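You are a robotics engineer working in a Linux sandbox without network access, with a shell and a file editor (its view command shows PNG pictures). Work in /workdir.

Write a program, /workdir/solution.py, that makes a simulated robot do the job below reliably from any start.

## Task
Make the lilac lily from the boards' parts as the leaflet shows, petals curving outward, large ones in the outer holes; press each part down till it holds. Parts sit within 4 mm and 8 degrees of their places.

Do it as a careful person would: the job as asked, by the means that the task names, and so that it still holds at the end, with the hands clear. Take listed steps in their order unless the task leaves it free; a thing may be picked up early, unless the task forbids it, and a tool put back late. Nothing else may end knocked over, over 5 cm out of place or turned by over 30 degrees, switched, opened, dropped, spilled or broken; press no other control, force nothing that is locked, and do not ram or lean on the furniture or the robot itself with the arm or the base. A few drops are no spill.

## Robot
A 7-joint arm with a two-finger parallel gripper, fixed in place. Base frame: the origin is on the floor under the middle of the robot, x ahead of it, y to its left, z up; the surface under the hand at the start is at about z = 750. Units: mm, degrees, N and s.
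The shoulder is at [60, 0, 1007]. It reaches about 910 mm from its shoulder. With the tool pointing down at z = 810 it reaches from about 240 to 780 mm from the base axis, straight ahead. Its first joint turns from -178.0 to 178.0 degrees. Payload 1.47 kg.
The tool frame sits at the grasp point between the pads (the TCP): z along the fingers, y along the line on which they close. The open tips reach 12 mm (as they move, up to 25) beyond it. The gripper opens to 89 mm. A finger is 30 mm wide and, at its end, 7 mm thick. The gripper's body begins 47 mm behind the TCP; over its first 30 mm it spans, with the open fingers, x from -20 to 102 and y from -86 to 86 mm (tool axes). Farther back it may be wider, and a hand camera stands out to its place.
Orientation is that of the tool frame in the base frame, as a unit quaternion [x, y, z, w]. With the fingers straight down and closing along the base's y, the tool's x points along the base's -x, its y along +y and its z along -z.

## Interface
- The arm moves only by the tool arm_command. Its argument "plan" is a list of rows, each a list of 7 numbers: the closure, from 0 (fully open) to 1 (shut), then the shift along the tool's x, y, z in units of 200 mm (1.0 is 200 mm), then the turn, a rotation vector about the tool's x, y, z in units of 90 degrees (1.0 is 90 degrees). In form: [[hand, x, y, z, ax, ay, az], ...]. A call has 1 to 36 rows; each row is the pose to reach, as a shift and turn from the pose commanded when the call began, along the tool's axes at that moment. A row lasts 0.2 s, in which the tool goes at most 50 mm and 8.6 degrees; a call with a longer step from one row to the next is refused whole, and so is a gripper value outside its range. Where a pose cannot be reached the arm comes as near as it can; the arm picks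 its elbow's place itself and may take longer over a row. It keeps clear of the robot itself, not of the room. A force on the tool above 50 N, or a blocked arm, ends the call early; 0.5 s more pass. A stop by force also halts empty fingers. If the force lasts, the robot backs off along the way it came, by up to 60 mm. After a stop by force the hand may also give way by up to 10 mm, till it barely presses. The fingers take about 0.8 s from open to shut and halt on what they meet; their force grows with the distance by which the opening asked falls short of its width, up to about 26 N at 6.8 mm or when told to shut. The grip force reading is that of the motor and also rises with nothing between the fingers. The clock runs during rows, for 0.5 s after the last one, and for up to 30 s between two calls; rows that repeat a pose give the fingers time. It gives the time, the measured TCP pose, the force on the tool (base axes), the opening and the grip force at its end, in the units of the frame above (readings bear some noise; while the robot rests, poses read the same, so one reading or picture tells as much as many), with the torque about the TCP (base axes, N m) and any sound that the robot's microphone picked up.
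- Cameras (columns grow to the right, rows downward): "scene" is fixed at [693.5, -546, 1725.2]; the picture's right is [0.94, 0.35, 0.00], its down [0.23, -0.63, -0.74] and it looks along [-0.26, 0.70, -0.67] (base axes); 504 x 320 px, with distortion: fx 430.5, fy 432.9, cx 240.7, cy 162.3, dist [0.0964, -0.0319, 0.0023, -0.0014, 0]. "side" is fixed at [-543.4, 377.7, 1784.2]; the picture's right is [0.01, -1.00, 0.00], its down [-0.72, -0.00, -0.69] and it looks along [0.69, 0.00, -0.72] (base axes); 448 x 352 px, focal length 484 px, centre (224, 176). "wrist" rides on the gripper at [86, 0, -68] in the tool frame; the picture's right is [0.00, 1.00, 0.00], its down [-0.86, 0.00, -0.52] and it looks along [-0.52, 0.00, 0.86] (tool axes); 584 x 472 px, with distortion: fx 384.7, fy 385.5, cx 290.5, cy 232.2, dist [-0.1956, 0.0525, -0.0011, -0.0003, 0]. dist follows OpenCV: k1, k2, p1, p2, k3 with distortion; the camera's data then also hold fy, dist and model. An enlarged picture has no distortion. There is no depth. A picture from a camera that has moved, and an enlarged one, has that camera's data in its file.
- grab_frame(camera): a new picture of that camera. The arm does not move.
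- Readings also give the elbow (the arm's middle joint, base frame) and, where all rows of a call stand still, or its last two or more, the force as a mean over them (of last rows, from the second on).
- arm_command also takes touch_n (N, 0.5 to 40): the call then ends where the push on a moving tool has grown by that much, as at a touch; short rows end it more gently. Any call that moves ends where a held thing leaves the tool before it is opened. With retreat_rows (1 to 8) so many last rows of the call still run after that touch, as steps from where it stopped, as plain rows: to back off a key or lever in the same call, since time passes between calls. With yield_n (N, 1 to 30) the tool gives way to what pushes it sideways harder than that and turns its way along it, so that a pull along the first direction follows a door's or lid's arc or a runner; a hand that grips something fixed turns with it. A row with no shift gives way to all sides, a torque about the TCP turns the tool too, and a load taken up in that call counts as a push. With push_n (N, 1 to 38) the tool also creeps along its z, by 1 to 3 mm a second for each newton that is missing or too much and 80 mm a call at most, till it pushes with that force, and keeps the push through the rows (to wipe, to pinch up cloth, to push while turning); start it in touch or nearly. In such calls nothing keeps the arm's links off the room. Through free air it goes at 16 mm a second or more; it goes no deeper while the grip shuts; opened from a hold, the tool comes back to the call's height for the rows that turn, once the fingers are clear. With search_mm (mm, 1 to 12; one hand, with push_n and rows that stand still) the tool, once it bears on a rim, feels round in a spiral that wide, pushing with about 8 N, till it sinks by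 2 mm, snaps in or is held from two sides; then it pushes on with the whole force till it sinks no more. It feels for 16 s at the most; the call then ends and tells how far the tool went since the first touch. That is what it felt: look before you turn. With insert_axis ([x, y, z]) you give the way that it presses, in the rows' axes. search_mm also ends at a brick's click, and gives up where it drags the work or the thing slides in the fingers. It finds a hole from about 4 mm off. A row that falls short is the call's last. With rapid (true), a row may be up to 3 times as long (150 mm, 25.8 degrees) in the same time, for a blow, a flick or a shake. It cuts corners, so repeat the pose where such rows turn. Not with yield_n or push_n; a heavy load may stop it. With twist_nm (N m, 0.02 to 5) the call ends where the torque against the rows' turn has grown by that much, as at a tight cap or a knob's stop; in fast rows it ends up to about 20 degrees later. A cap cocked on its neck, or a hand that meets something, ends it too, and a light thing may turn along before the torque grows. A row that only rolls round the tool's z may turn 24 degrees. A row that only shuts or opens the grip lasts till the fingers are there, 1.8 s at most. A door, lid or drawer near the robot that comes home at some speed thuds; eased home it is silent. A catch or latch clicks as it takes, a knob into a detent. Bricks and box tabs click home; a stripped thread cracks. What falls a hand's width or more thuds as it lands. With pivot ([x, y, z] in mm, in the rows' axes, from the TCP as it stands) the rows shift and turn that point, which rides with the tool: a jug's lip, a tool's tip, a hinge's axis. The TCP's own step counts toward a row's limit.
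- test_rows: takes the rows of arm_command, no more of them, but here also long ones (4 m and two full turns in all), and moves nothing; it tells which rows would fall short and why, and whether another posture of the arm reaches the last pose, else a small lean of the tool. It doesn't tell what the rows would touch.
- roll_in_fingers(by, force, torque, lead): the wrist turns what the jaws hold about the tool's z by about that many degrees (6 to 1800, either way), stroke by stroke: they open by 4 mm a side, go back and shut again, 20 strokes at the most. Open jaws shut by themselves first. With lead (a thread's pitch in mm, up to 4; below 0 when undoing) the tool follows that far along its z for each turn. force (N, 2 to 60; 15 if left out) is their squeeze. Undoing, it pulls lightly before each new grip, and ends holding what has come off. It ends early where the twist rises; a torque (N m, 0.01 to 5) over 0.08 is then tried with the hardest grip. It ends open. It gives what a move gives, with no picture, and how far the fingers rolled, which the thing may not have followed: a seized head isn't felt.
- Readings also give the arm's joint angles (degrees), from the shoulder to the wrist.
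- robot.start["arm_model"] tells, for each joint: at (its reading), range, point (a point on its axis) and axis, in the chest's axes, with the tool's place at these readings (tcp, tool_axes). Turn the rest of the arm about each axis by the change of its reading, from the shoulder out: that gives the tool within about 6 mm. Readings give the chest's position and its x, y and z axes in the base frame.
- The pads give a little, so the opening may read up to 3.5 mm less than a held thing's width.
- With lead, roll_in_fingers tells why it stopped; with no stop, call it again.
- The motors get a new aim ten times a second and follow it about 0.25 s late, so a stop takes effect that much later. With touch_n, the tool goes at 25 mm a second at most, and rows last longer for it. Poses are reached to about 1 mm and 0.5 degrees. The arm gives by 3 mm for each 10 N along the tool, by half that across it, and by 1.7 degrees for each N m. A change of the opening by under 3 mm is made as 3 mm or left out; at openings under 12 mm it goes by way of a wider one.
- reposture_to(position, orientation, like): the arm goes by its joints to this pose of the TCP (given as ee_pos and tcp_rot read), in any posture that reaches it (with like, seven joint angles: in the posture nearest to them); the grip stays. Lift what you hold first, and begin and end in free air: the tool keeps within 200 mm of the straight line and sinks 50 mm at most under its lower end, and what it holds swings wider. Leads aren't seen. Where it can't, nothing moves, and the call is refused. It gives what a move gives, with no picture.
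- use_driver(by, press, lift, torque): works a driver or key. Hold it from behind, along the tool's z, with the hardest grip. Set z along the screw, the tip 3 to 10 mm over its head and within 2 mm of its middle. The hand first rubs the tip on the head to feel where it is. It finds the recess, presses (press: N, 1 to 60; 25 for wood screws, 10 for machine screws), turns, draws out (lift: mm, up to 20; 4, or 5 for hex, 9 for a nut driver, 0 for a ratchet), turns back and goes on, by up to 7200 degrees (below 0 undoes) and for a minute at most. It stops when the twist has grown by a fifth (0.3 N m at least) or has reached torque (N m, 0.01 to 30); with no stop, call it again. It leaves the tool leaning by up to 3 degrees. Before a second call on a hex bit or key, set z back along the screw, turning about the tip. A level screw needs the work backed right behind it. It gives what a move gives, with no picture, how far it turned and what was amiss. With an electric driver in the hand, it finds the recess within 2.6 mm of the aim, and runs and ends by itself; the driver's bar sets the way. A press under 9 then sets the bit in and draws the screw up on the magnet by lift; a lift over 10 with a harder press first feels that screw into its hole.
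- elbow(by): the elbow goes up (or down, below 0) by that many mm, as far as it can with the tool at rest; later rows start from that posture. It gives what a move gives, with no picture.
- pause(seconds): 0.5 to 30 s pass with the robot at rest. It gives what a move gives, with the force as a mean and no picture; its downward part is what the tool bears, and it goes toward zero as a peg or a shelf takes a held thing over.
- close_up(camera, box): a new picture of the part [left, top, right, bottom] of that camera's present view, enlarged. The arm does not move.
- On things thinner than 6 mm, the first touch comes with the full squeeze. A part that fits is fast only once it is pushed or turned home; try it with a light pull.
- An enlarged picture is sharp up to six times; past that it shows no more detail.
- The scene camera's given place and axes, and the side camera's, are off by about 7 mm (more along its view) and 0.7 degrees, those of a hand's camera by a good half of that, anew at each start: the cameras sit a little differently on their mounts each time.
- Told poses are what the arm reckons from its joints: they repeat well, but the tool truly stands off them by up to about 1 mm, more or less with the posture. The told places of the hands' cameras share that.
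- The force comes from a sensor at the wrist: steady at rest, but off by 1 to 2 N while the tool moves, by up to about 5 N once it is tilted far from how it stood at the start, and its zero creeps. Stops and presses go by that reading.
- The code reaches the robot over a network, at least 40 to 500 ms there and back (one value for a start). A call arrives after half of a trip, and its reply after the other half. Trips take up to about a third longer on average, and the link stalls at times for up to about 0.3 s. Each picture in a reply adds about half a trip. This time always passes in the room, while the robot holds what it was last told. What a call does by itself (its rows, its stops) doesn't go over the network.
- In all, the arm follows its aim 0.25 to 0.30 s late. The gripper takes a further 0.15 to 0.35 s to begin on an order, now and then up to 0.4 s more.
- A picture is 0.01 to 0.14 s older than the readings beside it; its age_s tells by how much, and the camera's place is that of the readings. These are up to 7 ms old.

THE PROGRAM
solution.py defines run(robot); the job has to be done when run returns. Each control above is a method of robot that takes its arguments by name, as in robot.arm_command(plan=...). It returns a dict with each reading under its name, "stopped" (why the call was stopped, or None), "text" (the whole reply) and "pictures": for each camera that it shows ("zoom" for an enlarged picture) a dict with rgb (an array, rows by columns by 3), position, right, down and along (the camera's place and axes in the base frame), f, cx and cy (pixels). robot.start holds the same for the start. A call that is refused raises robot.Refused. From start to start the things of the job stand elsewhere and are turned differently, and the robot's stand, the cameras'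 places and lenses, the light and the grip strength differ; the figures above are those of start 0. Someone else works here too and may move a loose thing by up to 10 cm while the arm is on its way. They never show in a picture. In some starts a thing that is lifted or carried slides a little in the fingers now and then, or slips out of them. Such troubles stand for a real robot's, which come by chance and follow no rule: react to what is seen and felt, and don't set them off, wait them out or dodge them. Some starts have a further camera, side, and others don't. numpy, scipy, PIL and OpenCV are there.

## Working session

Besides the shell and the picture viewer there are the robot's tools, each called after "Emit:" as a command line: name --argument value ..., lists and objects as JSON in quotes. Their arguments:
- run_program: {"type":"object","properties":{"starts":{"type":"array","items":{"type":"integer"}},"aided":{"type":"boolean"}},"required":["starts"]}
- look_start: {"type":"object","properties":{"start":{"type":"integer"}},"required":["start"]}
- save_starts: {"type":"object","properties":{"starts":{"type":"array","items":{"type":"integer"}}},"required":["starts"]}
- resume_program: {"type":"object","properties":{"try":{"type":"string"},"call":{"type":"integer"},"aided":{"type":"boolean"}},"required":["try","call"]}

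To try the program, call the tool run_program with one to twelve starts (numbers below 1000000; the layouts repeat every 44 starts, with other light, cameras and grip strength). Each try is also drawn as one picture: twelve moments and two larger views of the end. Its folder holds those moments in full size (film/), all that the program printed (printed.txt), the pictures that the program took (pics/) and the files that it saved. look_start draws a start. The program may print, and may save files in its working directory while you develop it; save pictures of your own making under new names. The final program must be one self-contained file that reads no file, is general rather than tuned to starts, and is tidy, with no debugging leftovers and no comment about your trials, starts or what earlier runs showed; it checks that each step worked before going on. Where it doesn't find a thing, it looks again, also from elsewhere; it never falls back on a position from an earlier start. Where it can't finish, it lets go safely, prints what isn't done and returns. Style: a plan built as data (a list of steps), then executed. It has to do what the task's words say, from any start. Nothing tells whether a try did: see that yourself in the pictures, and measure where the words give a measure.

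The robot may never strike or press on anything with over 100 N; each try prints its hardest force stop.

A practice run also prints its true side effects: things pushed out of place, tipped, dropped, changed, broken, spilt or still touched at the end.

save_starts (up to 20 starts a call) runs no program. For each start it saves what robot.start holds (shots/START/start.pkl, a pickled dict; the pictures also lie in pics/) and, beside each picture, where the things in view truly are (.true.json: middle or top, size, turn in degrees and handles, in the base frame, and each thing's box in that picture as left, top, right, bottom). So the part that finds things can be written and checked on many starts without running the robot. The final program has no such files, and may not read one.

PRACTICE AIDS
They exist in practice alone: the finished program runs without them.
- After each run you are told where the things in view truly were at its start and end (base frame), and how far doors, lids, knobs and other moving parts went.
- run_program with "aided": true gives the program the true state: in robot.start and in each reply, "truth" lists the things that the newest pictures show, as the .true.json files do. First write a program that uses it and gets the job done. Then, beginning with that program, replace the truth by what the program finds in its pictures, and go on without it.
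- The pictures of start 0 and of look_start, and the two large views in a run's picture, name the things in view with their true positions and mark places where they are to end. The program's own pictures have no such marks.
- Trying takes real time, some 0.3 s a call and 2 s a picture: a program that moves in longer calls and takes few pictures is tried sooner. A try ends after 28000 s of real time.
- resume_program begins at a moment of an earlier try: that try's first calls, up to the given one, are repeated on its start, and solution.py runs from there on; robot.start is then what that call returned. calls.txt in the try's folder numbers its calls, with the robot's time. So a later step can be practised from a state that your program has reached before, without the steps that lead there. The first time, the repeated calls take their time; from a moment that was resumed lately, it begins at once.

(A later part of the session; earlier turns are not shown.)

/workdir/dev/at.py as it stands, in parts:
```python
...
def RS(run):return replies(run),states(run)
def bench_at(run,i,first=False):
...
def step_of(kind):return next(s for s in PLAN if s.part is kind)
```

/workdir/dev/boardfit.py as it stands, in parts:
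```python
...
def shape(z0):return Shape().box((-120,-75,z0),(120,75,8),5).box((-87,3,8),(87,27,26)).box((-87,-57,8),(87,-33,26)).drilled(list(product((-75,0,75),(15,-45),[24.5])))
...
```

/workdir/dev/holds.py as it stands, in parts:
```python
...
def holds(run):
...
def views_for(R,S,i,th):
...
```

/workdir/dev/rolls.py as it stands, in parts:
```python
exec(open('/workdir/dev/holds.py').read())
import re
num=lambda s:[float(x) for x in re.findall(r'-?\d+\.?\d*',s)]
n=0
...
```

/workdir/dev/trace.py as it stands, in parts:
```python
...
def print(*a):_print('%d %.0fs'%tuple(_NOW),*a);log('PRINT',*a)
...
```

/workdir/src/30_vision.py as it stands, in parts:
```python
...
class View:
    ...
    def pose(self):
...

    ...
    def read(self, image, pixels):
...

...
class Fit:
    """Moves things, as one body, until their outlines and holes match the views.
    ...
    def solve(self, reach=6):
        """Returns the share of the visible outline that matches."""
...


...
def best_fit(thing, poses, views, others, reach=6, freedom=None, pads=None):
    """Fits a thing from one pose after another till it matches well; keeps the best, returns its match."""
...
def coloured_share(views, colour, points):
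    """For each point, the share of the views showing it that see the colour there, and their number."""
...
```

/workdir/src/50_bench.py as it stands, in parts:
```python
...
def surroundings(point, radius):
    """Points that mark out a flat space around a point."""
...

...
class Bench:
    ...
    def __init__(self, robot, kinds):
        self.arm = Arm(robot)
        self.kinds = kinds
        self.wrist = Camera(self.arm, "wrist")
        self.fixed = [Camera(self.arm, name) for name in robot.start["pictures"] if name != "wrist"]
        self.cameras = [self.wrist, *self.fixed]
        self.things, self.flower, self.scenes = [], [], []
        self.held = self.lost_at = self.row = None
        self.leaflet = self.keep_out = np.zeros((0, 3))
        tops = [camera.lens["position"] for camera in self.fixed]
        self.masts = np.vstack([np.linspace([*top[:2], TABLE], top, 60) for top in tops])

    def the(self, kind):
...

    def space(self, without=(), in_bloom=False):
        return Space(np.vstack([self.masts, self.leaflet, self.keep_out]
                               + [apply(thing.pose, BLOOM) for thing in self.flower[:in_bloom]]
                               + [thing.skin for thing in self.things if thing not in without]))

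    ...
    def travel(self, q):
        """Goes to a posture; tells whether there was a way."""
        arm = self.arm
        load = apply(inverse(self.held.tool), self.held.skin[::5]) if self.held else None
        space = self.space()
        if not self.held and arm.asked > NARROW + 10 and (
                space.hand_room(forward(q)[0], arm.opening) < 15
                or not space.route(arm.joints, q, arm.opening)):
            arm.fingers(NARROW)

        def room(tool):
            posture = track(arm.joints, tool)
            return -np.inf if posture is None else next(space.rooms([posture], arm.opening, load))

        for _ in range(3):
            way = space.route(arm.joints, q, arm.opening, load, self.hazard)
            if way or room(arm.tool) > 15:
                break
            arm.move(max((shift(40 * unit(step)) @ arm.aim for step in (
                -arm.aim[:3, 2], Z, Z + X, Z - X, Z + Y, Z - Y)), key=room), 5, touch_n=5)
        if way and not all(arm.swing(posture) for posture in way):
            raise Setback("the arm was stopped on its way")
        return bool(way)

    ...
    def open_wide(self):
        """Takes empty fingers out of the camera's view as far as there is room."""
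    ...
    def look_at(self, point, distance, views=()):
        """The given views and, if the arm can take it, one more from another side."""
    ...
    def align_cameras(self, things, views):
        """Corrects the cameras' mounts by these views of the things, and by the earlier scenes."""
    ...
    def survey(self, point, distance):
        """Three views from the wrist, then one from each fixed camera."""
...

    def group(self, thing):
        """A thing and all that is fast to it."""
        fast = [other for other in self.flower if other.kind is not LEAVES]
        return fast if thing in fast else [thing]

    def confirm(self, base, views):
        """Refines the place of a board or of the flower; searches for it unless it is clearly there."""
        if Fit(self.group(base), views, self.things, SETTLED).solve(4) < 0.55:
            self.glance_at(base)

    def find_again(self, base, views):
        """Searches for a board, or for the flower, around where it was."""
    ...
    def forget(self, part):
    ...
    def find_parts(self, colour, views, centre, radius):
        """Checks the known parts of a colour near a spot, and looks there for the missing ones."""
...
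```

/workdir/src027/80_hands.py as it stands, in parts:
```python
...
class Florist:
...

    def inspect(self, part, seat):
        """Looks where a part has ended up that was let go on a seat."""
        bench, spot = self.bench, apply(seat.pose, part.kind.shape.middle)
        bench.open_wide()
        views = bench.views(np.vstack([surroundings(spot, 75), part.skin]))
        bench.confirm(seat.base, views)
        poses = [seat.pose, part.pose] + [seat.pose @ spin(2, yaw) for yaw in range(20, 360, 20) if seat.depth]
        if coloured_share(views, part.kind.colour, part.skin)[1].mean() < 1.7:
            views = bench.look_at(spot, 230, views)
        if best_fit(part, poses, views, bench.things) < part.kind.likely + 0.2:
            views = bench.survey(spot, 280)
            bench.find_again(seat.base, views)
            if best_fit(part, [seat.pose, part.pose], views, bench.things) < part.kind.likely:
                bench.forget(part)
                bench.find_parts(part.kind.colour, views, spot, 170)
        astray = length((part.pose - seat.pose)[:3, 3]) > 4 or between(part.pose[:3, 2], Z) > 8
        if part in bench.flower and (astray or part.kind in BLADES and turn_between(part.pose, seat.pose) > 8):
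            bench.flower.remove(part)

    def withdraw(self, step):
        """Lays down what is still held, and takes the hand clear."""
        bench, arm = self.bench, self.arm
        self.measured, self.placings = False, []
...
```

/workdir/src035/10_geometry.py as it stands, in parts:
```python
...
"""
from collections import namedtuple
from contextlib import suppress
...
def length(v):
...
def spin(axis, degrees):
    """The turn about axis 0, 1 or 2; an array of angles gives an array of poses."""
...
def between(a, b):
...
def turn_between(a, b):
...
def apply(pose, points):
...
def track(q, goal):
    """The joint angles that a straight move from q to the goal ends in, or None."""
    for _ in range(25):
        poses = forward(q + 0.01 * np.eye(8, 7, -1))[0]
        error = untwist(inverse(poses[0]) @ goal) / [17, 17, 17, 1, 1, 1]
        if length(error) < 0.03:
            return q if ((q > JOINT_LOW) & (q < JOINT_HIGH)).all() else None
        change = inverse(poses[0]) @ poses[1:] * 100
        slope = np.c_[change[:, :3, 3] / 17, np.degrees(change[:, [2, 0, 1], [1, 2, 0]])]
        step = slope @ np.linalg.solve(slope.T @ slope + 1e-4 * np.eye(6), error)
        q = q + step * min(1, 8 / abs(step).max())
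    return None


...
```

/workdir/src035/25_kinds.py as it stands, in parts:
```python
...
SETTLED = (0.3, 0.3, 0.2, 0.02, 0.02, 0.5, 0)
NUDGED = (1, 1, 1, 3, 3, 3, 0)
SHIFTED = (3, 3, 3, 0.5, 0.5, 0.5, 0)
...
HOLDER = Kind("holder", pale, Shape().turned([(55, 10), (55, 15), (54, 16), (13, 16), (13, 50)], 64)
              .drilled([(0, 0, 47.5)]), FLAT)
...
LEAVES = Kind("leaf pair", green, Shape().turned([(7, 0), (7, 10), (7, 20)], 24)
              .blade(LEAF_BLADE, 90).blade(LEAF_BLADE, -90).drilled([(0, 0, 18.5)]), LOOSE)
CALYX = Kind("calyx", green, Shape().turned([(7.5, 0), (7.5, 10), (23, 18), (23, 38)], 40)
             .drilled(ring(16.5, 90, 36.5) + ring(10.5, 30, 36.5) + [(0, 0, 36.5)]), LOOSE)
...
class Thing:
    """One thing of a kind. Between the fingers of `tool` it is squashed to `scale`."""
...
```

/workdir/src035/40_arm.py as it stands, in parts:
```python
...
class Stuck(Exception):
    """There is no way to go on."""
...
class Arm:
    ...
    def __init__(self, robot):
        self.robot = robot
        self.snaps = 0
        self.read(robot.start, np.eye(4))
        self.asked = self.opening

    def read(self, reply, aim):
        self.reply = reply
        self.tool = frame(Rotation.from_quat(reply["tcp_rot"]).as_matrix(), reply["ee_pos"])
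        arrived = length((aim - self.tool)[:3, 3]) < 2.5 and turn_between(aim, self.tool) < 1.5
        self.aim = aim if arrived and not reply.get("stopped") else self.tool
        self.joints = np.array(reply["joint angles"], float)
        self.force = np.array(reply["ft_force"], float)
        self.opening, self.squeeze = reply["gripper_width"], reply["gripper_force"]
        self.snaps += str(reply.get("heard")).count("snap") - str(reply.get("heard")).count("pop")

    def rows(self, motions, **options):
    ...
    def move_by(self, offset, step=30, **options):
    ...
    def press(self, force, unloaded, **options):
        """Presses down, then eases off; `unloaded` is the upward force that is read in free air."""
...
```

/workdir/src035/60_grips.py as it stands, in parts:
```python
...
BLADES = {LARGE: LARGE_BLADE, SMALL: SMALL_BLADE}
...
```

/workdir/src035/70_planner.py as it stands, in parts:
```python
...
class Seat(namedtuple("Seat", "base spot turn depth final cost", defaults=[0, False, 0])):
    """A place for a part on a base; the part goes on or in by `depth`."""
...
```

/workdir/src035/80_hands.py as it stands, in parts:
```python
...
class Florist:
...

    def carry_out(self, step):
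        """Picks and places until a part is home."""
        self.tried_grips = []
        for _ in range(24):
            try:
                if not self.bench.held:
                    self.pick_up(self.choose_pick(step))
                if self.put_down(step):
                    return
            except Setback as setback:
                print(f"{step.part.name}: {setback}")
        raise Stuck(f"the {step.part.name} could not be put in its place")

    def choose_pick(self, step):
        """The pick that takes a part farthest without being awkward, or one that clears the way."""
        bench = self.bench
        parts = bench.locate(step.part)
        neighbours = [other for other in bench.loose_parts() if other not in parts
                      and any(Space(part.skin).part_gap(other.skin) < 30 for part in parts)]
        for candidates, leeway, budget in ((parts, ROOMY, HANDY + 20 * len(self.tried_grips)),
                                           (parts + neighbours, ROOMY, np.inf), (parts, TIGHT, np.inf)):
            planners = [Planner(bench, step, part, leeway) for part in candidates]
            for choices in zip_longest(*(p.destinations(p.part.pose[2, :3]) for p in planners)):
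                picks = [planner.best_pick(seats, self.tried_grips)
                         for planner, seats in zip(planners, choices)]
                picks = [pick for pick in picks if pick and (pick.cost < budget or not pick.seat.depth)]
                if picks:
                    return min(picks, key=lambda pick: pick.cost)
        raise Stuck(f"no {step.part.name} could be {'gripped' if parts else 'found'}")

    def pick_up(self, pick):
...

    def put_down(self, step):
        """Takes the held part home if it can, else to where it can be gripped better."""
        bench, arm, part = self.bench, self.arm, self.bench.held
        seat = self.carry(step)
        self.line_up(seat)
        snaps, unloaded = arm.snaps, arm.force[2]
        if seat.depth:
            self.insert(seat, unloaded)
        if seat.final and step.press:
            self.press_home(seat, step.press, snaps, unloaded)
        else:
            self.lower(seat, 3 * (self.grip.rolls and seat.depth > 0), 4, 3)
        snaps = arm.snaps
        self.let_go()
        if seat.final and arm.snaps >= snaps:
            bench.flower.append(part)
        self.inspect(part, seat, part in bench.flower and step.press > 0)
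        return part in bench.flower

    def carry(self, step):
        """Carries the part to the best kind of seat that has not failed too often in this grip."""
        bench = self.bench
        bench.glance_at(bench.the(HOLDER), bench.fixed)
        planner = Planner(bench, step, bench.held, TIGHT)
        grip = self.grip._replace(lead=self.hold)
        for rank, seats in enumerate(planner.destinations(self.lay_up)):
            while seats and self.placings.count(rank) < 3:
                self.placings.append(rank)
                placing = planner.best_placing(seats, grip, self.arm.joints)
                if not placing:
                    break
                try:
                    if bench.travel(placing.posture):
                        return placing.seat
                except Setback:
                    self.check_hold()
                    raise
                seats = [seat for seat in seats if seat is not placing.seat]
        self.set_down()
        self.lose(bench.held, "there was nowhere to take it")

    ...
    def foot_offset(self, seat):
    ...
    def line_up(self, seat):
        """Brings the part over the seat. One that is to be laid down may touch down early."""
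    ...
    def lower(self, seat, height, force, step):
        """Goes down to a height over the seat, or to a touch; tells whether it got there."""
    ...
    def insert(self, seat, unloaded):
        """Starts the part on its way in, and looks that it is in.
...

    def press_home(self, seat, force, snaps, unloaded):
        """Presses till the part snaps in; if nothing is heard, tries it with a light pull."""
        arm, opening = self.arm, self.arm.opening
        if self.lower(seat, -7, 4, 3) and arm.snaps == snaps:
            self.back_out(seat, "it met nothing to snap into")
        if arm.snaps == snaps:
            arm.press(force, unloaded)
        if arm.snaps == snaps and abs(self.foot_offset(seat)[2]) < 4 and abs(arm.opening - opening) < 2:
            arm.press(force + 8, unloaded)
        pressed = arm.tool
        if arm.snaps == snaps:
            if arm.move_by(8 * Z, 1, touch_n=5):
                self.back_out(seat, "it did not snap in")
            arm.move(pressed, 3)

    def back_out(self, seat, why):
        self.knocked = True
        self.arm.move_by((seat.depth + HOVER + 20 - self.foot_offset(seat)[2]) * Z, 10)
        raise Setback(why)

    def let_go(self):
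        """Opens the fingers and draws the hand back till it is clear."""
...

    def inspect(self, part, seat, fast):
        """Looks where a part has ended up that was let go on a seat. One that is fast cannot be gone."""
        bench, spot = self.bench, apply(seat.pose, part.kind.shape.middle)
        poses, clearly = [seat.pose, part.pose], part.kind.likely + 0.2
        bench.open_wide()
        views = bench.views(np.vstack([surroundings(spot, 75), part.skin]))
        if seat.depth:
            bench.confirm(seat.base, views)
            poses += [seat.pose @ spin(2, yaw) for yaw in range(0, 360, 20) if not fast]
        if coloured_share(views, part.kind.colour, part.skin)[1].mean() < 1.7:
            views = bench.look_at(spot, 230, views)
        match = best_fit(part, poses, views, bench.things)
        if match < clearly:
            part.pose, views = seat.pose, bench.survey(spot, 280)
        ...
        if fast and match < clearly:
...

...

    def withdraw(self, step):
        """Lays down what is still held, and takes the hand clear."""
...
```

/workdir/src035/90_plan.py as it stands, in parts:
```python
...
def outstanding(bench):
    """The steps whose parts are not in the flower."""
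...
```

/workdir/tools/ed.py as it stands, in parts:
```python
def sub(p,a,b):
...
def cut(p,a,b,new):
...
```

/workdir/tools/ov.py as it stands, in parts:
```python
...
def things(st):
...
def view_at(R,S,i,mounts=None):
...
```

```bash
cd /workdir && PYTHONPATH=tools python - <<'E'
from ed import *
sub('40','''        self.snaps = 0
''','''        self.snaps, self.snapped = 0, False
''')
sub('40','''        self.snaps += str(reply.get("heard")).count("snap") - str(reply.get("heard")).count("pop")
''','''        for sound in re.findall("snap|pop", str(reply.get("heard"))):
            self.snapped = sound == "snap"
            self.snaps += 1 if self.snapped else -1
''')
sub('10','from collections import','import re\nfrom collections import')
cut('80','    def carry_out','    def choose_pick','''    def carry_out(self, step):
        """Picks and places until a part is home, or another one is heard to come loose."""
        bench, home = self.bench, False
        self.tried_grips = []
        for _ in range(24):
            try:
                if not bench.held:
                    self.pick_up(self.choose_pick(step))
                home = self.put_down(step)
            except Setback as setback:
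                print(f"{step.part.name}: {setback}")
            if home or bench.needs_review():
                return
        raise Stuck(f"the {step.part.name} could not be put in its place")

''')
cut('80','    def put_down','    def carry(','''    def put_down(self, step):
        """Takes the held part home if it can, else to where it can be gripped better."""
        bench, arm, part = self.bench, self.arm, self.bench.held
        seat = self.carry(step)
        self.line_up(seat)
        arm.snapped, unloaded = False, arm.force[2]
        if seat.depth:
            self.insert(seat, unloaded)
        if seat.final and step.press:
            self.press_home(seat, step.press, unloaded)
        else:
            self.lower(seat, 3 * (self.grip.rolls and seat.depth > 0), 4, 3)
        self.let_go()
        bench.open_wide()
        if seat.final and step.press and arm.snapped:
            bench.add_fast(part, seat.pose)
        elif self.inspect(part, seat) and seat.final and not step.press:
            bench.flower.append(part)
        return part in bench.flower

''')
cut('80','    def press_home','    def back_out','''    def press_home(self, seat, force, unloaded):
        """Presses till the part, and all under it, has snapped in. A part that jams is left there."""
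        arm, opening = self.arm, self.arm.opening
        if self.lower(seat, -7, 4, 3) and not arm.snapped:
            self.back_out(seat, "it met nothing to snap into")
        if not arm.snapped:
            arm.press(force, unloaded)
        seated = abs(self.foot_offset(seat)[2]) < 4 and abs(arm.opening - opening) < 2
        if seated and arm.snaps <= len(self.bench.pressed_parts()):
            arm.press(force + 8, unloaded)
        if not arm.snapped and arm.move_by(8 * Z, 1, touch_n=5):
            self.back_out(seat, "it did not snap in")

''')
cut('80','    def inspect','    def withdraw','''    def inspect(self, part, seat):
        """Looks where a part has ended up that was let go; tells whether it is upright on the seat."""
        bench, spot = self.bench, apply(seat.pose, part.kind.shape.middle)
        poses = [seat.pose, part.pose]
        views = bench.views(np.vstack([surroundings(spot, 75), part.skin]))
        if seat.depth:
            bench.confirm(seat.base, views)
            poses += [seat.pose @ spin(2, yaw) for yaw in range(0, 360, 20)]
        if coloured_share(views, part.kind.colour, part.skin)[1].mean() < 1.7:
            views = bench.look_at(spot, 230, views)
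        match = best_fit(part, poses, views, bench.things)
        if match < part.kind.likely + 0.2:
            part.pose, views = seat.pose, bench.survey(spot, 280)
            bench.find_again(seat.base, views)
            match = best_fit(part, [seat.pose, *poses], views, bench.things)
        if match < part.kind.likely:
            bench.forget(part)
            bench.find_parts(part.kind.colour, views, spot, 170)
            return False
        return between(part.pose[:3, 2], Z) < 6 and length((part.pose - seat.pose)[:3, 3]) < 4

''')
sub('50','''    def group(self, thing):
        """A thing and all that is fast to it."""
        fast = [other for other in self.flower if other.kind is not LEAVES]
        return fast if thing in fast else [thing]

    def confirm(self, base, views):
        """Refines the place of a board or of the flower; searches for it unless it is clearly there."""
        if Fit(self.group(base), views, self.things, SETTLED).solve(4) < 0.55:
''','''    def group(self, thing):
        """A thing and all that is fast to it."""
        fast = self.flower[:1] + self.pressed_parts()
        return fast if thing in fast else [thing]

    def confirm(self, base, views):
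        """Refines the place of a board or of the flower; searches for it unless it is clearly there."""
        freedom = UNTURNED if base in self.flower else SETTLED
        if Fit(self.group(base), views, self.things, freedom).solve(4) < 0.55:
''')
sub('25','''NUDGED =''','''UNTURNED = (0.3, 0.3, 0.2, 0.02, 0.02, 0, 0)
NUDGED =''')
sub('50','''    def space(self, without''','''    def pressed_parts(self):
        return [part for part in self.flower if part.kind not in (HOLDER, LEAVES)]

    def petals(self):
        return [part for part in self.flower if part.kind.colour is lilac]

    def space(self, without''')
s=open('src/50_bench.py').read().rstrip('\n')+'''

    def add_fast(self, part, pose):
        """Takes a part that has snapped in into the flower, and has a look at it there."""
        part.pose = pose
        self.flower.append(part)
        if part.kind is CALYX:
            views = self.survey(part.middle, 190)
            best_fit(part, [pose], views, self.things)
            self.align_cameras(self.flower, views)
        elif part in self.petals() and self.misfit(part, self.views(surroundings(part.middle, 75))) > 1:
            self.review()

    def misfit(self, part, views):
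        """How far a part is seen to be from its place; over 1 is clearly too far."""
        seen, others = Thing(part.kind, part.pose), [thing for thing in self.things if thing is not part]
        match = Fit([seen], views, others).solve()
        return max(turn_between(seen.pose, part.pose) / 10, length(seen.middle - part.middle) / 7,
                   2.5 - 5 * match)

    def needs_review(self):
        """Whether a petal has been heard to pop out."""
        return self.arm.snaps < len(self.pressed_parts()) and bool(self.petals())

    def review(self):
        """Looks at the petals from several sides. Those out of place count as loose again; after a
        pop, so does the one that fits worst, among those that have been done anew least often."""
        centre = self.the(CALYX).middle + 30 * Z
        views = self.survey(centre, 260)
        self.find_again(self.the(HOLDER), views)
        misfits = {petal: self.misfit(petal, views) - self.redone.count(petal) for petal in self.petals()}
        for petal in sorted(misfits, key=misfits.get, reverse=True):
            if misfits[petal] > 1 or self.needs_review():
                self.flower.remove(petal)
                self.redone.append(petal)
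        self.find_parts(lilac, views, centre, 120)

'''
open('src/50_bench.py','w').write(s)
sub('50','self.things, self.flower, self.scenes = [], [], []','self.things, self.flower, self.redone, self.scenes = [], [], [], []')
sub('90','''        for _ in range(3):
            for step in outstanding(bench):
                florist.carry_out(step)
            florist.review()
''','''        for _ in range(25):
            step = outstanding(bench)[0]
            florist.carry_out(step)
            if bench.needs_review() or not outstanding(bench):
                bench.review()
''')
E
tail -32 src/90_plan.py; tail -c 300 src035/50_bench.py | cat -A | tail -4; head -3 src/60_grips.py | cat -A
cat > dev/misfit.py <<'E'
exec(open('/workdir/dev/holds.py').read())
def ideal(b,p):
    c=b.the(CALYX);st=step_of(p.kind)
    p.pose=min((Seat(c,spot,spin(2,yaw)).pose for spot,yaw in st.places),key=lambda P:length((P-p.pose)[:3,3]))
def show(b,p,V):
    seen=Thing(p.kind,p.pose);f=Fit([seen],V,[t for t in b.things if t is not p]);m=f.solve()
    return '%.2f/%3d/%2.0f/%.0f=%.2f'%(m,f.matched,turn_between(seen.pose,p.pose),length(seen.middle-p.middle),b.misfit(p,V))
for d in sorted(glob.glob('/workdir/runs/'+sys.argv[1][1:])):
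    run=d.split('/')[-1];R,S=RS(run)
    C=[j for j in range(len(R)) if R[j][0]=='close_up'][-5:]
    b=bench_at(run,C[-1]);V=[view_at(R,S,j) for j in C]
    for p in b.petals():ideal(b,p)
    print(run.ljust(12),'  '.join(show(b,p,V) for p in b.petals()));o=[]
    for i,(n,k,r) in enumerate(R):
        if 'snap' in str(r.get('heard')):
            b=bench_at(run,i);p=b.held
            if p.kind not in BLADES:continue
            j=next(j for j in range(i,len(R)) if R[j][0]=='close_up' and R[j-1][2].get('gripper_force',9)<3)
            b.things.append(p);b.flower.append(p)
            for q in b.petals():ideal(b,q)
            o.append(show(b,p,views_for(R,S,j+2,p)))
    print('     quick  ','  '.join(o))
E
(OMP_NUM_THREADS=1 python dev/misfit.py 'x035*' > /tmp/g0 2>&1 & OMP_NUM_THREADS=1 python dev/misfit.py 'x032*' > /tmp/g1 2>&1; wait); cat /tmp/g0 /tmp/g1
```

```text
        Step(CALYX, STEM, LEAVES, any_turn(126, 60), 14, 26),
        *[Step(LARGE, CALYX, CALYX, curving_outward(16.5, 90), 17.5, 16)] * 3,
        *[Step(SMALL, CALYX, CALYX, curving_outward(10.5, 30), 17.5, 16)] * 3,
        Step(STAMENS, CALYX, CALYX, any_turn(20.5), 17.5, 16)]


def outstanding(bench):
    """The steps whose parts are not in the flower."""
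    built = [thing.kind for thing in bench.flower]
    return [step for k, step in enumerate(PLAN) if PLAN[:k + 1].count(step) > built.count(step.part)]


def run(robot):
    bench = Bench(robot, [step.part for step in PLAN])
    florist, step = Florist(bench), PLAN[0]
    try:
        bench.take_stock()
        florist.make_room(step)
        for _ in range(25):
            step = outstanding(bench)[0]
            florist.carry_out(step)
            if bench.needs_review() or not outstanding(bench):
                bench.review()
            if not outstanding(bench):
                break
    except (Setback, Stuck) as trouble:
        print(trouble)
    florist.withdraw(step)
    if outstanding(bench):
        print("Not done:", ", ".join(step.part.name for step in outstanding(bench)))
    else:
        print("The lily is complete.")
            if not any(part.kind is kind for part in self.loose_parts()):$
                self.look_again(kind.colour, np.r_[spot[:2], TABLE + 20], 330)$
        return [part for part in self.loose_parts() if part.kind is kind]$
$
$
# ---------------------------------------------------------------- ways to hold the parts$
$
035_start0   0.82/278/ 1/1=0.13  0.71/254/ 4/2=0.38  0.75/287/ 1/1=0.19  0.76/121/ 3/2=0.25  0.75/114/ 1/1=0.14  0.67/ 97/ 1/1=0.20
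     quick   0.86/293/ 1/1=0.18  0.83/273/ 2/1=0.17  0.84/267/ 1/1=0.21  0.75/ 91/ 1/1=0.20  0.68/ 80/ 2/1=0.22  0.67/ 74/ 1/1=0.18
035_start10  0.83/259/ 2/2=0.23  0.69/205/ 4/1=0.40  0.72/245/ 1/2=0.32  0.59/ 61/ 1/1=0.17  0.77/123/ 5/3=0.53  0.81/ 89/ 0/1=0.19
     quick   0.86/273/ 1/1=0.20  0.65/228/ 2/1=0.21  0.80/242/ 2/2=0.24  0.73/111/ 2/2=0.24  0.71/110/ 7/1=0.69  0.64/ 65/ 1/1=0.19
035_start14  0.71/214/ 5/2=0.47  0.71/238/ 4/4=0.51  0.62/195/ 4/3=0.45  0.54/ 57/ 4/2=0.39  0.66/ 89/ 4/3=0.43  0.70/ 85/ 3/3=0.42
     quick   0.51/141/ 7/4=0.72  0.65/158/ 2/3=0.40  0.79/205/ 1/2=0.27  0.55/ 70/ 6/3=0.63  0.52/ 74/ 5/3=0.52  0.84/ 90/ 2/5=0.73  0.68/ 48/ 1/2=0.26
035_start15  0.80/175/ 0/2=0.24  0.69/251/ 1/1=0.16  0.77/259/ 1/1=0.19  0.70/ 62/ 4/1=0.41  0.68/ 50/ 9/6=0.85  0.72/ 69/ 2/2=0.23
     quick   0.84/231/ 0/1=0.15  0.72/180/ 1/1=0.12  0.86/232/ 1/1=0.16  0.72/ 78/ 2/1=0.22  0.71/ 59/ 1/2=0.28  0.75/ 70/ 3/2=0.29
035_start17  0.79/216/ 2/2=0.32  0.78/231/ 1/3=0.38  0.77/323/ 1/3=0.38  0.70/ 76/ 3/3=0.49  0.66/ 54/ 1/3=0.40  0.69/ 92/ 1/3=0.45
     quick   0.84/277/ 0/1=0.19  0.78/244/ 2/2=0.36  0.85/305/ 1/1=0.21  0.71/125/ 2/2=0.34  0.52/ 49/ 7/2=0.74  0.61/ 66/ 2/1=0.21
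035_start24  0.82/206/ 1/1=0.17  0.87/239/ 1/1=0.14  0.63/227/ 1/2=0.23  0.72/ 95/ 3/2=0.30  0.65/ 73/ 6/3=0.64  0.80/ 69/ 3/2=0.28
     quick   0.86/233/ 1/1=0.15  0.81/175/ 1/1=0.15  0.72/185/ 1/1=0.10  0.71/ 79/ 1/1=0.16  0.73/ 93/ 2/2=0.35  0.72/ 55/ 1/2=0.26
035_start26  0.77/263/ 1/1=0.21  0.78/280/ 1/1=0.19  0.76/228/ 1/1=0.17  0.69/ 85/ 3/1=0.28  0.74/ 78/ 5/3=0.49  0.41/ 42/ 3/1=0.46
     quick   0.87/224/ 1/2=0.23  0.83/222/ 0/1=0.18  0.75/183/ 1/1=0.12  0.72/104/ 1/1=0.21  0.80/ 78/ 5/2=0.46  0.66/ 53/ 2/2=0.23
035_start28  0.67/209/ 2/2=0.28  0.53/218/ 0/1=0.17  0.74/304/ 2/2=0.25  0.47/ 78/ 1/2=0.24  0.56/ 71/ 1/2=0.32  0.76/139/ 5/4=0.52
     quick   0.55/158/ 4/2=0.39  0.51/153/ 0/1=0.18  0.79/261/ 2/1=0.17  0.56/ 75/ 2/1=0.22  0.62/ 82/ 4/1=0.38  0.79/ 89/ 2/1=0.18
035_start57  0.77/225/ 0/1=0.15  0.75/239/ 1/2=0.29  0.79/254/ 1/2=0.28  0.62/ 82/ 2/2=0.29  0.64/ 71/ 2/1=0.23  0.74/109/ 1/1=0.18
     quick   0.69/253/ 2/1=0.23  0.75/189/ 1/3=0.36  0.81/240/ 1/1=0.18  0.62/ 74/ 2/2=0.28  0.85/ 67/ 2/1=0.24  0.68/ 59/ 1/2=0.29
035_start6   0.85/287/ 1/1=0.11  0.79/295/ 0/1=0.14  0.80/279/ 2/1=0.24  0.71/112/ 2/1=0.15  0.79/115/ 0/1=0.13  0.69/ 90/ 3/1=0.25
     quick   0.87/228/ 1/1=0.16  0.82/191/ 1/1=0.19  0.64/127/ 3/2=0.34  0.76/ 58/ 2/1=0.21  0.79/124/ 1/2=0.30  0.70/ 66/ 1/2=0.22
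035_start66  0.57/187/ 2/1=0.19  0.70/309/ 4/1=0.35  0.76/198/ 2/2=0.26  0.65/ 85/ 5/3=0.49  0.18/ 22/ 9/5=1.60  0.71/ 70/ 7/4=0.68
     quick   0.50/147/ 5/2=0.48  0.68/197/ 1/1=0.12  0.60/120/ 4/4=0.57  0.62/108/ 2/4=0.51  0.47/ 34/ 2/2=0.23  0.65/ 71/ 4/2=0.37
035_start7   0.82/283/ 1/1=0.12  0.73/184/ 2/1=0.17  0.80/182/ 2/1=0.20  0.79/ 98/ 3/2=0.33  0.85/123/ 2/1=0.16  0.69/ 70/ 3/0=0.28
     quick   0.85/254/ 0/1=0.14  0.59/147/ 0/1=0.16  0.60/137/ 2/1=0.19  0.66/ 73/ 3/1=0.30  0.76/102/ 1/1=0.20  0.79/103/ 1/1=0.19
032_start13  0.75/143/ 1/1=0.13  0.78/264/ 1/1=0.09  0.83/199/ 1/0=0.07  0.68/ 63/ 2/1=0.25  0.56/ 45/ 1/0=0.12  0.84/ 87/ 2/1=0.19
     quick   0.87/297/ 1/1=0.17  0.72/236/ 0/0=0.05  0.84/214/ 1/1=0.10  0.60/111/ 1/1=0.19  0.62/ 62/ 2/1=0.25  0.80/ 83/ 2/1=0.20
032_start14  0.55/182/ 2/2=0.28  0.74/260/ 2/1=0.21  0.64/216/ 1/2=0.25  0.58/ 80/ 1/2=0.22  0.69/104/ 5/2=0.48  0.58/ 80/ 4/2=0.41
     quick   0.58/159/ 4/4=0.59  0.61/175/ 1/1=0.13  0.57/156/ 0/1=0.12  0.52/ 62/ 2/0=0.16  0.63/ 59/ 3/1=0.28  0.47/ 56/ 6/3=0.63
032_start15  0.70/276/ 1/1=0.14  0.86/276/ 1/1=0.13  0.66/223/ 2/1=0.15  0.70/100/ 3/1=0.29  0.76/113/ 4/1=0.39  0.74/ 98/ 1/0=0.14
     quick   0.86/238/ 0/1=0.16  0.85/221/ 0/1=0.17  0.59/129/ 0/1=0.15  0.68/ 71/ 1/1=0.12  0.73/ 86/ 3/1=0.34  0.70/ 74/ 2/1=0.22
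032_start18  0.60/165/ 2/2=0.28  0.81/312/ 1/2=0.28  0.66/152/ 2/2=0.22  0.55/ 58/ 3/2=0.28  0.70/105/ 5/2=0.51  0.69/ 72/ 3/2=0.32
     quick   0.82/179/ 2/1=0.16  0.85/250/ 2/1=0.21  0.82/135/ 1/1=0.15  0.68/ 80/ 4/1=0.40  0.76/ 68/ 2/1=0.22  0.50/ 39/ 7/2=0.67  0.74/ 39/ 4/1=0.38
032_start19  0.75/218/ 1/1=0.14  0.80/244/ 1/1=0.16  0.78/271/ 0/1=0.19  0.68/ 81/ 1/1=0.17  0.73/ 91/ 3/1=0.25  0.73/ 95/ 2/1=0.19
     quick   0.87/231/ 1/1=0.10  0.86/205/ 1/1=0.20  0.80/194/ 0/1=0.14  0.56/ 72/11/7=1.09  0.74/ 62/ 1/1=0.13  0.75/ 85/ 2/1=0.20  0.63/ 57/ 2/2=0.30
032_start20  0.73/229/ 2/1=0.19  0.80/274/ 2/1=0.17  0.86/320/ 1/1=0.13  0.73/ 99/ 1/1=0.10  0.78/135/ 2/1=0.21  0.74/112/ 2/1=0.24
     quick   0.87/227/ 1/1=0.08  0.84/204/ 1/1=0.11  0.84/250/ 1/1=0.12  0.71/ 88/ 1/1=0.17  0.80/ 70/ 2/1=0.22  0.79/ 75/ 1/0=0.11
032_start21  0.82/158/ 1/1=0.14  0.73/223/ 1/1=0.19  0.81/216/ 2/1=0.16  0.72/ 64/ 2/1=0.21  0.65/ 60/ 0/2=0.25  0.73/ 71/ 3/2=0.32
     quick   0.81/254/ 2/2=0.25  0.63/176/ 1/1=0.14  0.61/176/ 1/1=0.14  0.86/ 59/ 2/1=0.19  0.68/113/ 2/1=0.16  0.61/ 59/ 2/1=0.19
032_start22  0.77/232/ 1/1=0.08  0.77/231/ 1/1=0.21  0.80/171/ 0/0=0.06  0.74/ 70/ 1/1=0.13  0.74/ 49/ 2/2=0.25  0.68/ 63/ 1/1=0.15
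     quick   0.86/236/ 1/1=0.16  0.76/188/ 1/1=0.18  0.81/158/ 1/1=0.10  0.54/ 62/ 1/2=0.29  0.68/ 54/ 3/2=0.31  0.83/ 98/ 1/1=0.19
032_start23  0.78/229/ 1/1=0.20  0.79/288/ 3/2=0.26  0.83/239/ 1/1=0.18  0.73/ 88/ 2/1=0.17  0.66/ 77/ 4/2=0.36  0.63/ 78/ 4/1=0.35
     quick   0.83/186/ 1/1=0.12  0.85/246/ 1/1=0.19  0.90/173/ 1/1=0.13  0.51/ 41/ 2/1=0.23  0.67/ 58/ 3/1=0.30  0.71/ 54/ 3/1=0.33
032_start25  0.69/147/ 1/3=0.42  0.54/148/ 2/1=0.16  0.79/258/ 1/2=0.33  0.81/ 97/ 1/2=0.27  0.60/ 70/ 5/5=0.73  0.59/ 62/ 2/3=0.37
     quick   0.82/182/ 1/2=0.29  0.72/122/ 2/2=0.25  0.82/239/ 1/2=0.22  0.75/ 83/ 1/2=0.23  0.66/ 52/ 3/2=0.32  0.65/ 57/ 1/2=0.22
032_start26  0.79/182/ 1/1=0.09  0.87/301/ 1/2=0.22  0.83/263/ 2/2=0.25  0.69/ 67/ 2/1=0.20  0.63/ 63/ 6/3=0.60  0.72/ 75/ 8/3=0.79
     quick   0.89/185/ 1/2=0.26  0.84/243/ 2/1=0.18  0.80/202/ 2/1=0.21  0.72/106/ 0/1=0.21  0.11/ 10/33/9=3.34  0.60/ 56/ 5/3=0.51  0.82/ 54/ 2/2=0.33
032_start27  0.81/330/ 0/1=0.17  0.73/238/ 2/0=0.20  0.84/238/ 1/1=0.13  0.74/109/ 1/1=0.18  0.83/ 98/ 2/1=0.17  0.80/103/ 3/1=0.27
     quick   0.85/187/ 1/2=0.24  0.66/129/ 1/1=0.14  0.92/218/ 1/1=0.20  0.68/ 72/ 2/1=0.20  0.63/ 67/ 4/3=0.45  0.74/ 67/ 0/1=0.15
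```

```bash
cd /workdir && ls && wc -l src/* && cat dev/trace.py && cat tools/build.sh && cat tools/tr.py
```

```text
__pycache__
dev
exp
pics
runs
shots
solution.py
src
src019
src024
src026
src027
src028
src030
src031
src031b
src032
src035
start0
tools
view
   202 src/10_geometry.py
    93 src/20_shapes.py
   109 src/25_kinds.py
   399 src/30_vision.py
   244 src/40_arm.py
   360 src/50_bench.py
   105 src/60_grips.py
   217 src/70_planner.py
   335 src/80_hands.py
    50 src/90_plan.py
  2114 total

_NAME={'holder':'stem holder','petal board':'petal board','stem board':'stem board','stem':'taped lily','leaf pair':'leaf pair','calyx':'calyx','large petal':'large lily','small petal':'small lily','stamen bunch':'lily stamen'}
def _err(th):
    c=th.kind.shape.corners;m=(c.min(0)+c.max(0))/2
    if th.kind.freedom is FLAT:m[2]=c[:,2].max()/2
    c=apply(th.pose,m);t=[t for t in _SPY[0].last if _NAME[th.kind.name] in t['name']]
    o='%s@%s'%(th.kind.name,np.round(th.pose[:3,3],1))
    if not t:return o+' tilt %.0f yaw %.0f'%(between(th.pose[:3,2],Z),heading(th.pose[:3,0]))
    t=min(t,key=lambda t:length(c-t['centre']))
    return o+' err%s tilt %.0f/%.0f yaw %.0f/%.0f'%(c-t['centre'],between(th.pose[:3,2],Z),t['tilt'],heading(th.pose[:3,0]),t['yaw'])
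_SPY=[];_B=[]
def _state():
    b=_B[0];return [(t.kind.name,t.pose.copy(),t.tool,t.scale) for t in b.things+([b.held] if b.held else [])]
def _wrap(cls,name,after=None,before=None):
    f=getattr(cls,name)
    def g(self,*a,**k):
        if before:log('>',name,before(self,*a,**k))
        t=_time.process_time();r=f(self,*a,**k);t=_time.process_time()-t
        if after:log('<',name,after(self,r,*a,**k),'cpu %.1f'%t if t>1.5 else '')
        if _B:
            b=_B[0];_pickle.dump((_NOW[0],{c.name:c.mount.copy() for c in [b.wrist]+b.fixed},_state(),[b.things.index(t) for t in b.flower],[b.masts,b.leaflet] if name=='take_stock' else None,inverse(b.held.tool)@b.held.pose if b.held else None),_ST);_ST.flush()
        return r
    setattr(cls,name,g)
_ST=open('states.pkl','wb')
_solve=Fit.solve
import sys as _sys
def _s(self,*a):
    r=_solve(self,*a);c=_sys._getframe(1).f_code.co_name
    if c not in('recognise','best_fit','discover','<genexpr>','<listcomp>','<lambda>'):log('    fit',c,'%.2f'%r,self.motion[:6],'sc %.2f'%self.things[0].scale,_err(self.things[-1]))
    return r
Fit.solve=_s
_bf=best_fit
def best_fit(t,*a,**k):
    r=_bf(t,*a,**k);log('    fit',_sys._getframe(1).f_code.co_name,'%.2f'%r,'sc %.2f'%t.scale,_err(t));return r
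_wrap(Bench,'take_stock',lambda s,r:'%s\n      '%[untwist(c.mount) for c in [s.wrist]+s.fixed]+'\n      '.join(map(_err,s.things)))
_wrap(Bench,'look_again',lambda s,r,c,*a:'\n      '.join(_err(t) for t in s.loose_parts() if t.kind.colour is c),lambda s,*a:a[1:])
_wrap(Florist,'choose_pick',lambda s,p,*a:'%s cost %.0f/%.0f up %s hold %s z %s w %.1f open %.0f tilt %.0f'%(_err(p.part),p.cost,p.grip.cost,100*p.part.pose[2,:3],p.grip.hold[:3,3],100*p.grip.hold[:3,2],p.grip.width,p.opening,between(pick_pose(p.part,p.grip)[0][:3,2],-Z)))
_wrap(Florist,'check_hold',lambda s,r,*a:untwist(inverse(s.bench.held.tool)@s.bench.held.pose@s.grip.hold))
_wrap(Florist,'line_up',None,lambda s,seat:'%s %s final=%s up %s yaw %.0f'%(seat.base.kind.name,seat.spot,seat.final,100*seat.turn[2,:3],heading(seat.turn[:3,0])))
_wrap(Bench,'find_again',lambda s,r,b,*a:_err(s.group(b)[0]))
_wrap(Florist,'lower',lambda s,r,seat,*a:'%s h %.1f'%(r,s.foot_offset(seat)[2]))
_wrap(Florist,'insert',lambda s,r,seat,*a:s.foot_offset(seat))
_wrap(Florist,'inspect',lambda s,r,part,seat,*a:'%s %s up %s'%(part in s.bench.flower or (not seat.final and part in s.bench.things and length((part.pose-seat.pose)[:3,3])<5),untwist(inverse(seat.pose)@part.pose),100*part.pose[2,:3]))
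_wrap(Florist,'carry_out',lambda s,r,st:'======== %s %s'%(st.part.name,r))
_print=print
def print(*a):_print('%d %.0fs'%tuple(_NOW),*a);log('PRINT',*a)
_init=Bench.__init__
def _i(s,*a):_init(s,*a);_B.append(s)
Bench.__init__=_i
_run=run
def run(robot):
    _SPY.append(Spy(robot))
    try:_run(_SPY[0])
    except _Enough:print('time limit')
#!/bin/bash
# build.sh [limit_s] [extra files]: development build with logging; "final" for the clean file
cd /workdir
if [ "$1" = final ]; then cat src/*.py > solution.py; else L=${1:-2400}; shift; (cat src/*.py dev/spy.py; echo "_LIMIT=$L"; cat dev/trace.py "$@") > solution.py; fi
python -m py_compile solution.py && wc -l solution.py
# tr.py RUN... : one line per transfer
import sys,re,glob
for run in sys.argv[1:]:
  for d in sorted(glob.glob(f'/workdir/runs/{run}')):
    print('==',d.split('/')[-1]);o='';nw=0
    for l in open(d+'/log.txt'):
        m=re.match(r' *(\d+) +([\d.]+) (.*)',l)
        if not m:continue
        n=m[1];t=re.sub(r' +',' ',m[3]).replace('[ ','[').replace(' ]',']').strip()
        I=lambda s:' '.join('%.0f'%float(x) for x in s.split()).replace('-0','0')
        if t.startswith('< choose_pick'):
            if o:print(o)
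            g=re.search(r'choose_pick (\w+).*cost (\d+).* up \[(.*?)\] hold \[(.*?)\] z.* w (\S+) open \S+ tilt (\d+)',t)
            o=f'{n} {g[1]} c{g[2]} up[{I(g[3])}] h[{I(g[4])}] w{g[5]} t{g[6]}:';nw=0;last=None
        elif t.startswith('. rows'):
            w=re.search(r' w (\S+) (\S+)',t);last='%.1f/%.1f'%(float(w[1]),float(w[2]))
            F=max(abs(float(x)) for x in re.search(r'F \[(.*?)\]',t)[1].split())
            if 'search_mm' in t:o+=' SEARCH'
            elif 'push_n' in t:o+=' press'
            elif F>7:o+=' F%.0f@%s'%(F,n)
            for k in ('snap','pop','thud','left the'):
                if k in t:o+=' '+k.upper()[:4]
        elif t.startswith('. swing') and 'stopped' in t:o+=' SWINGSTOP@'+n
        elif t.startswith('fit fit_in_hand'):fit=t.split()[2][1:]
        elif t.startswith('< check_hold'):
            h=[float(x) for x in re.search(r'\[(.*?)\]',t)[1].split()]
            if nw==0 or max(abs(a-b) for a,b in zip(h,h0))>3:o+=f' {last} m{globals().get("fit","")} [{I(" ".join(map(str,h)))}]';h0=h
            nw=1;fit=''
        elif t.startswith('> line_up'):
            o+=f' |{n} '+('HOME' if 'True' in t else 'STAND' if re.search(r'(9.5|19.5)\] final',t) else 'REST')
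        elif t.startswith('< inspect'):o+=' => '+t.split()[2][0]+' up[%s]'%I(re.search(r'up \[(.*?)\]',t)[1])
        elif t.startswith('PRINT'):o+=f' !{n}'+t[5:]
        elif t.startswith('< carry_out'):o+=' ***%ss'%m[2]
    print(o)
```

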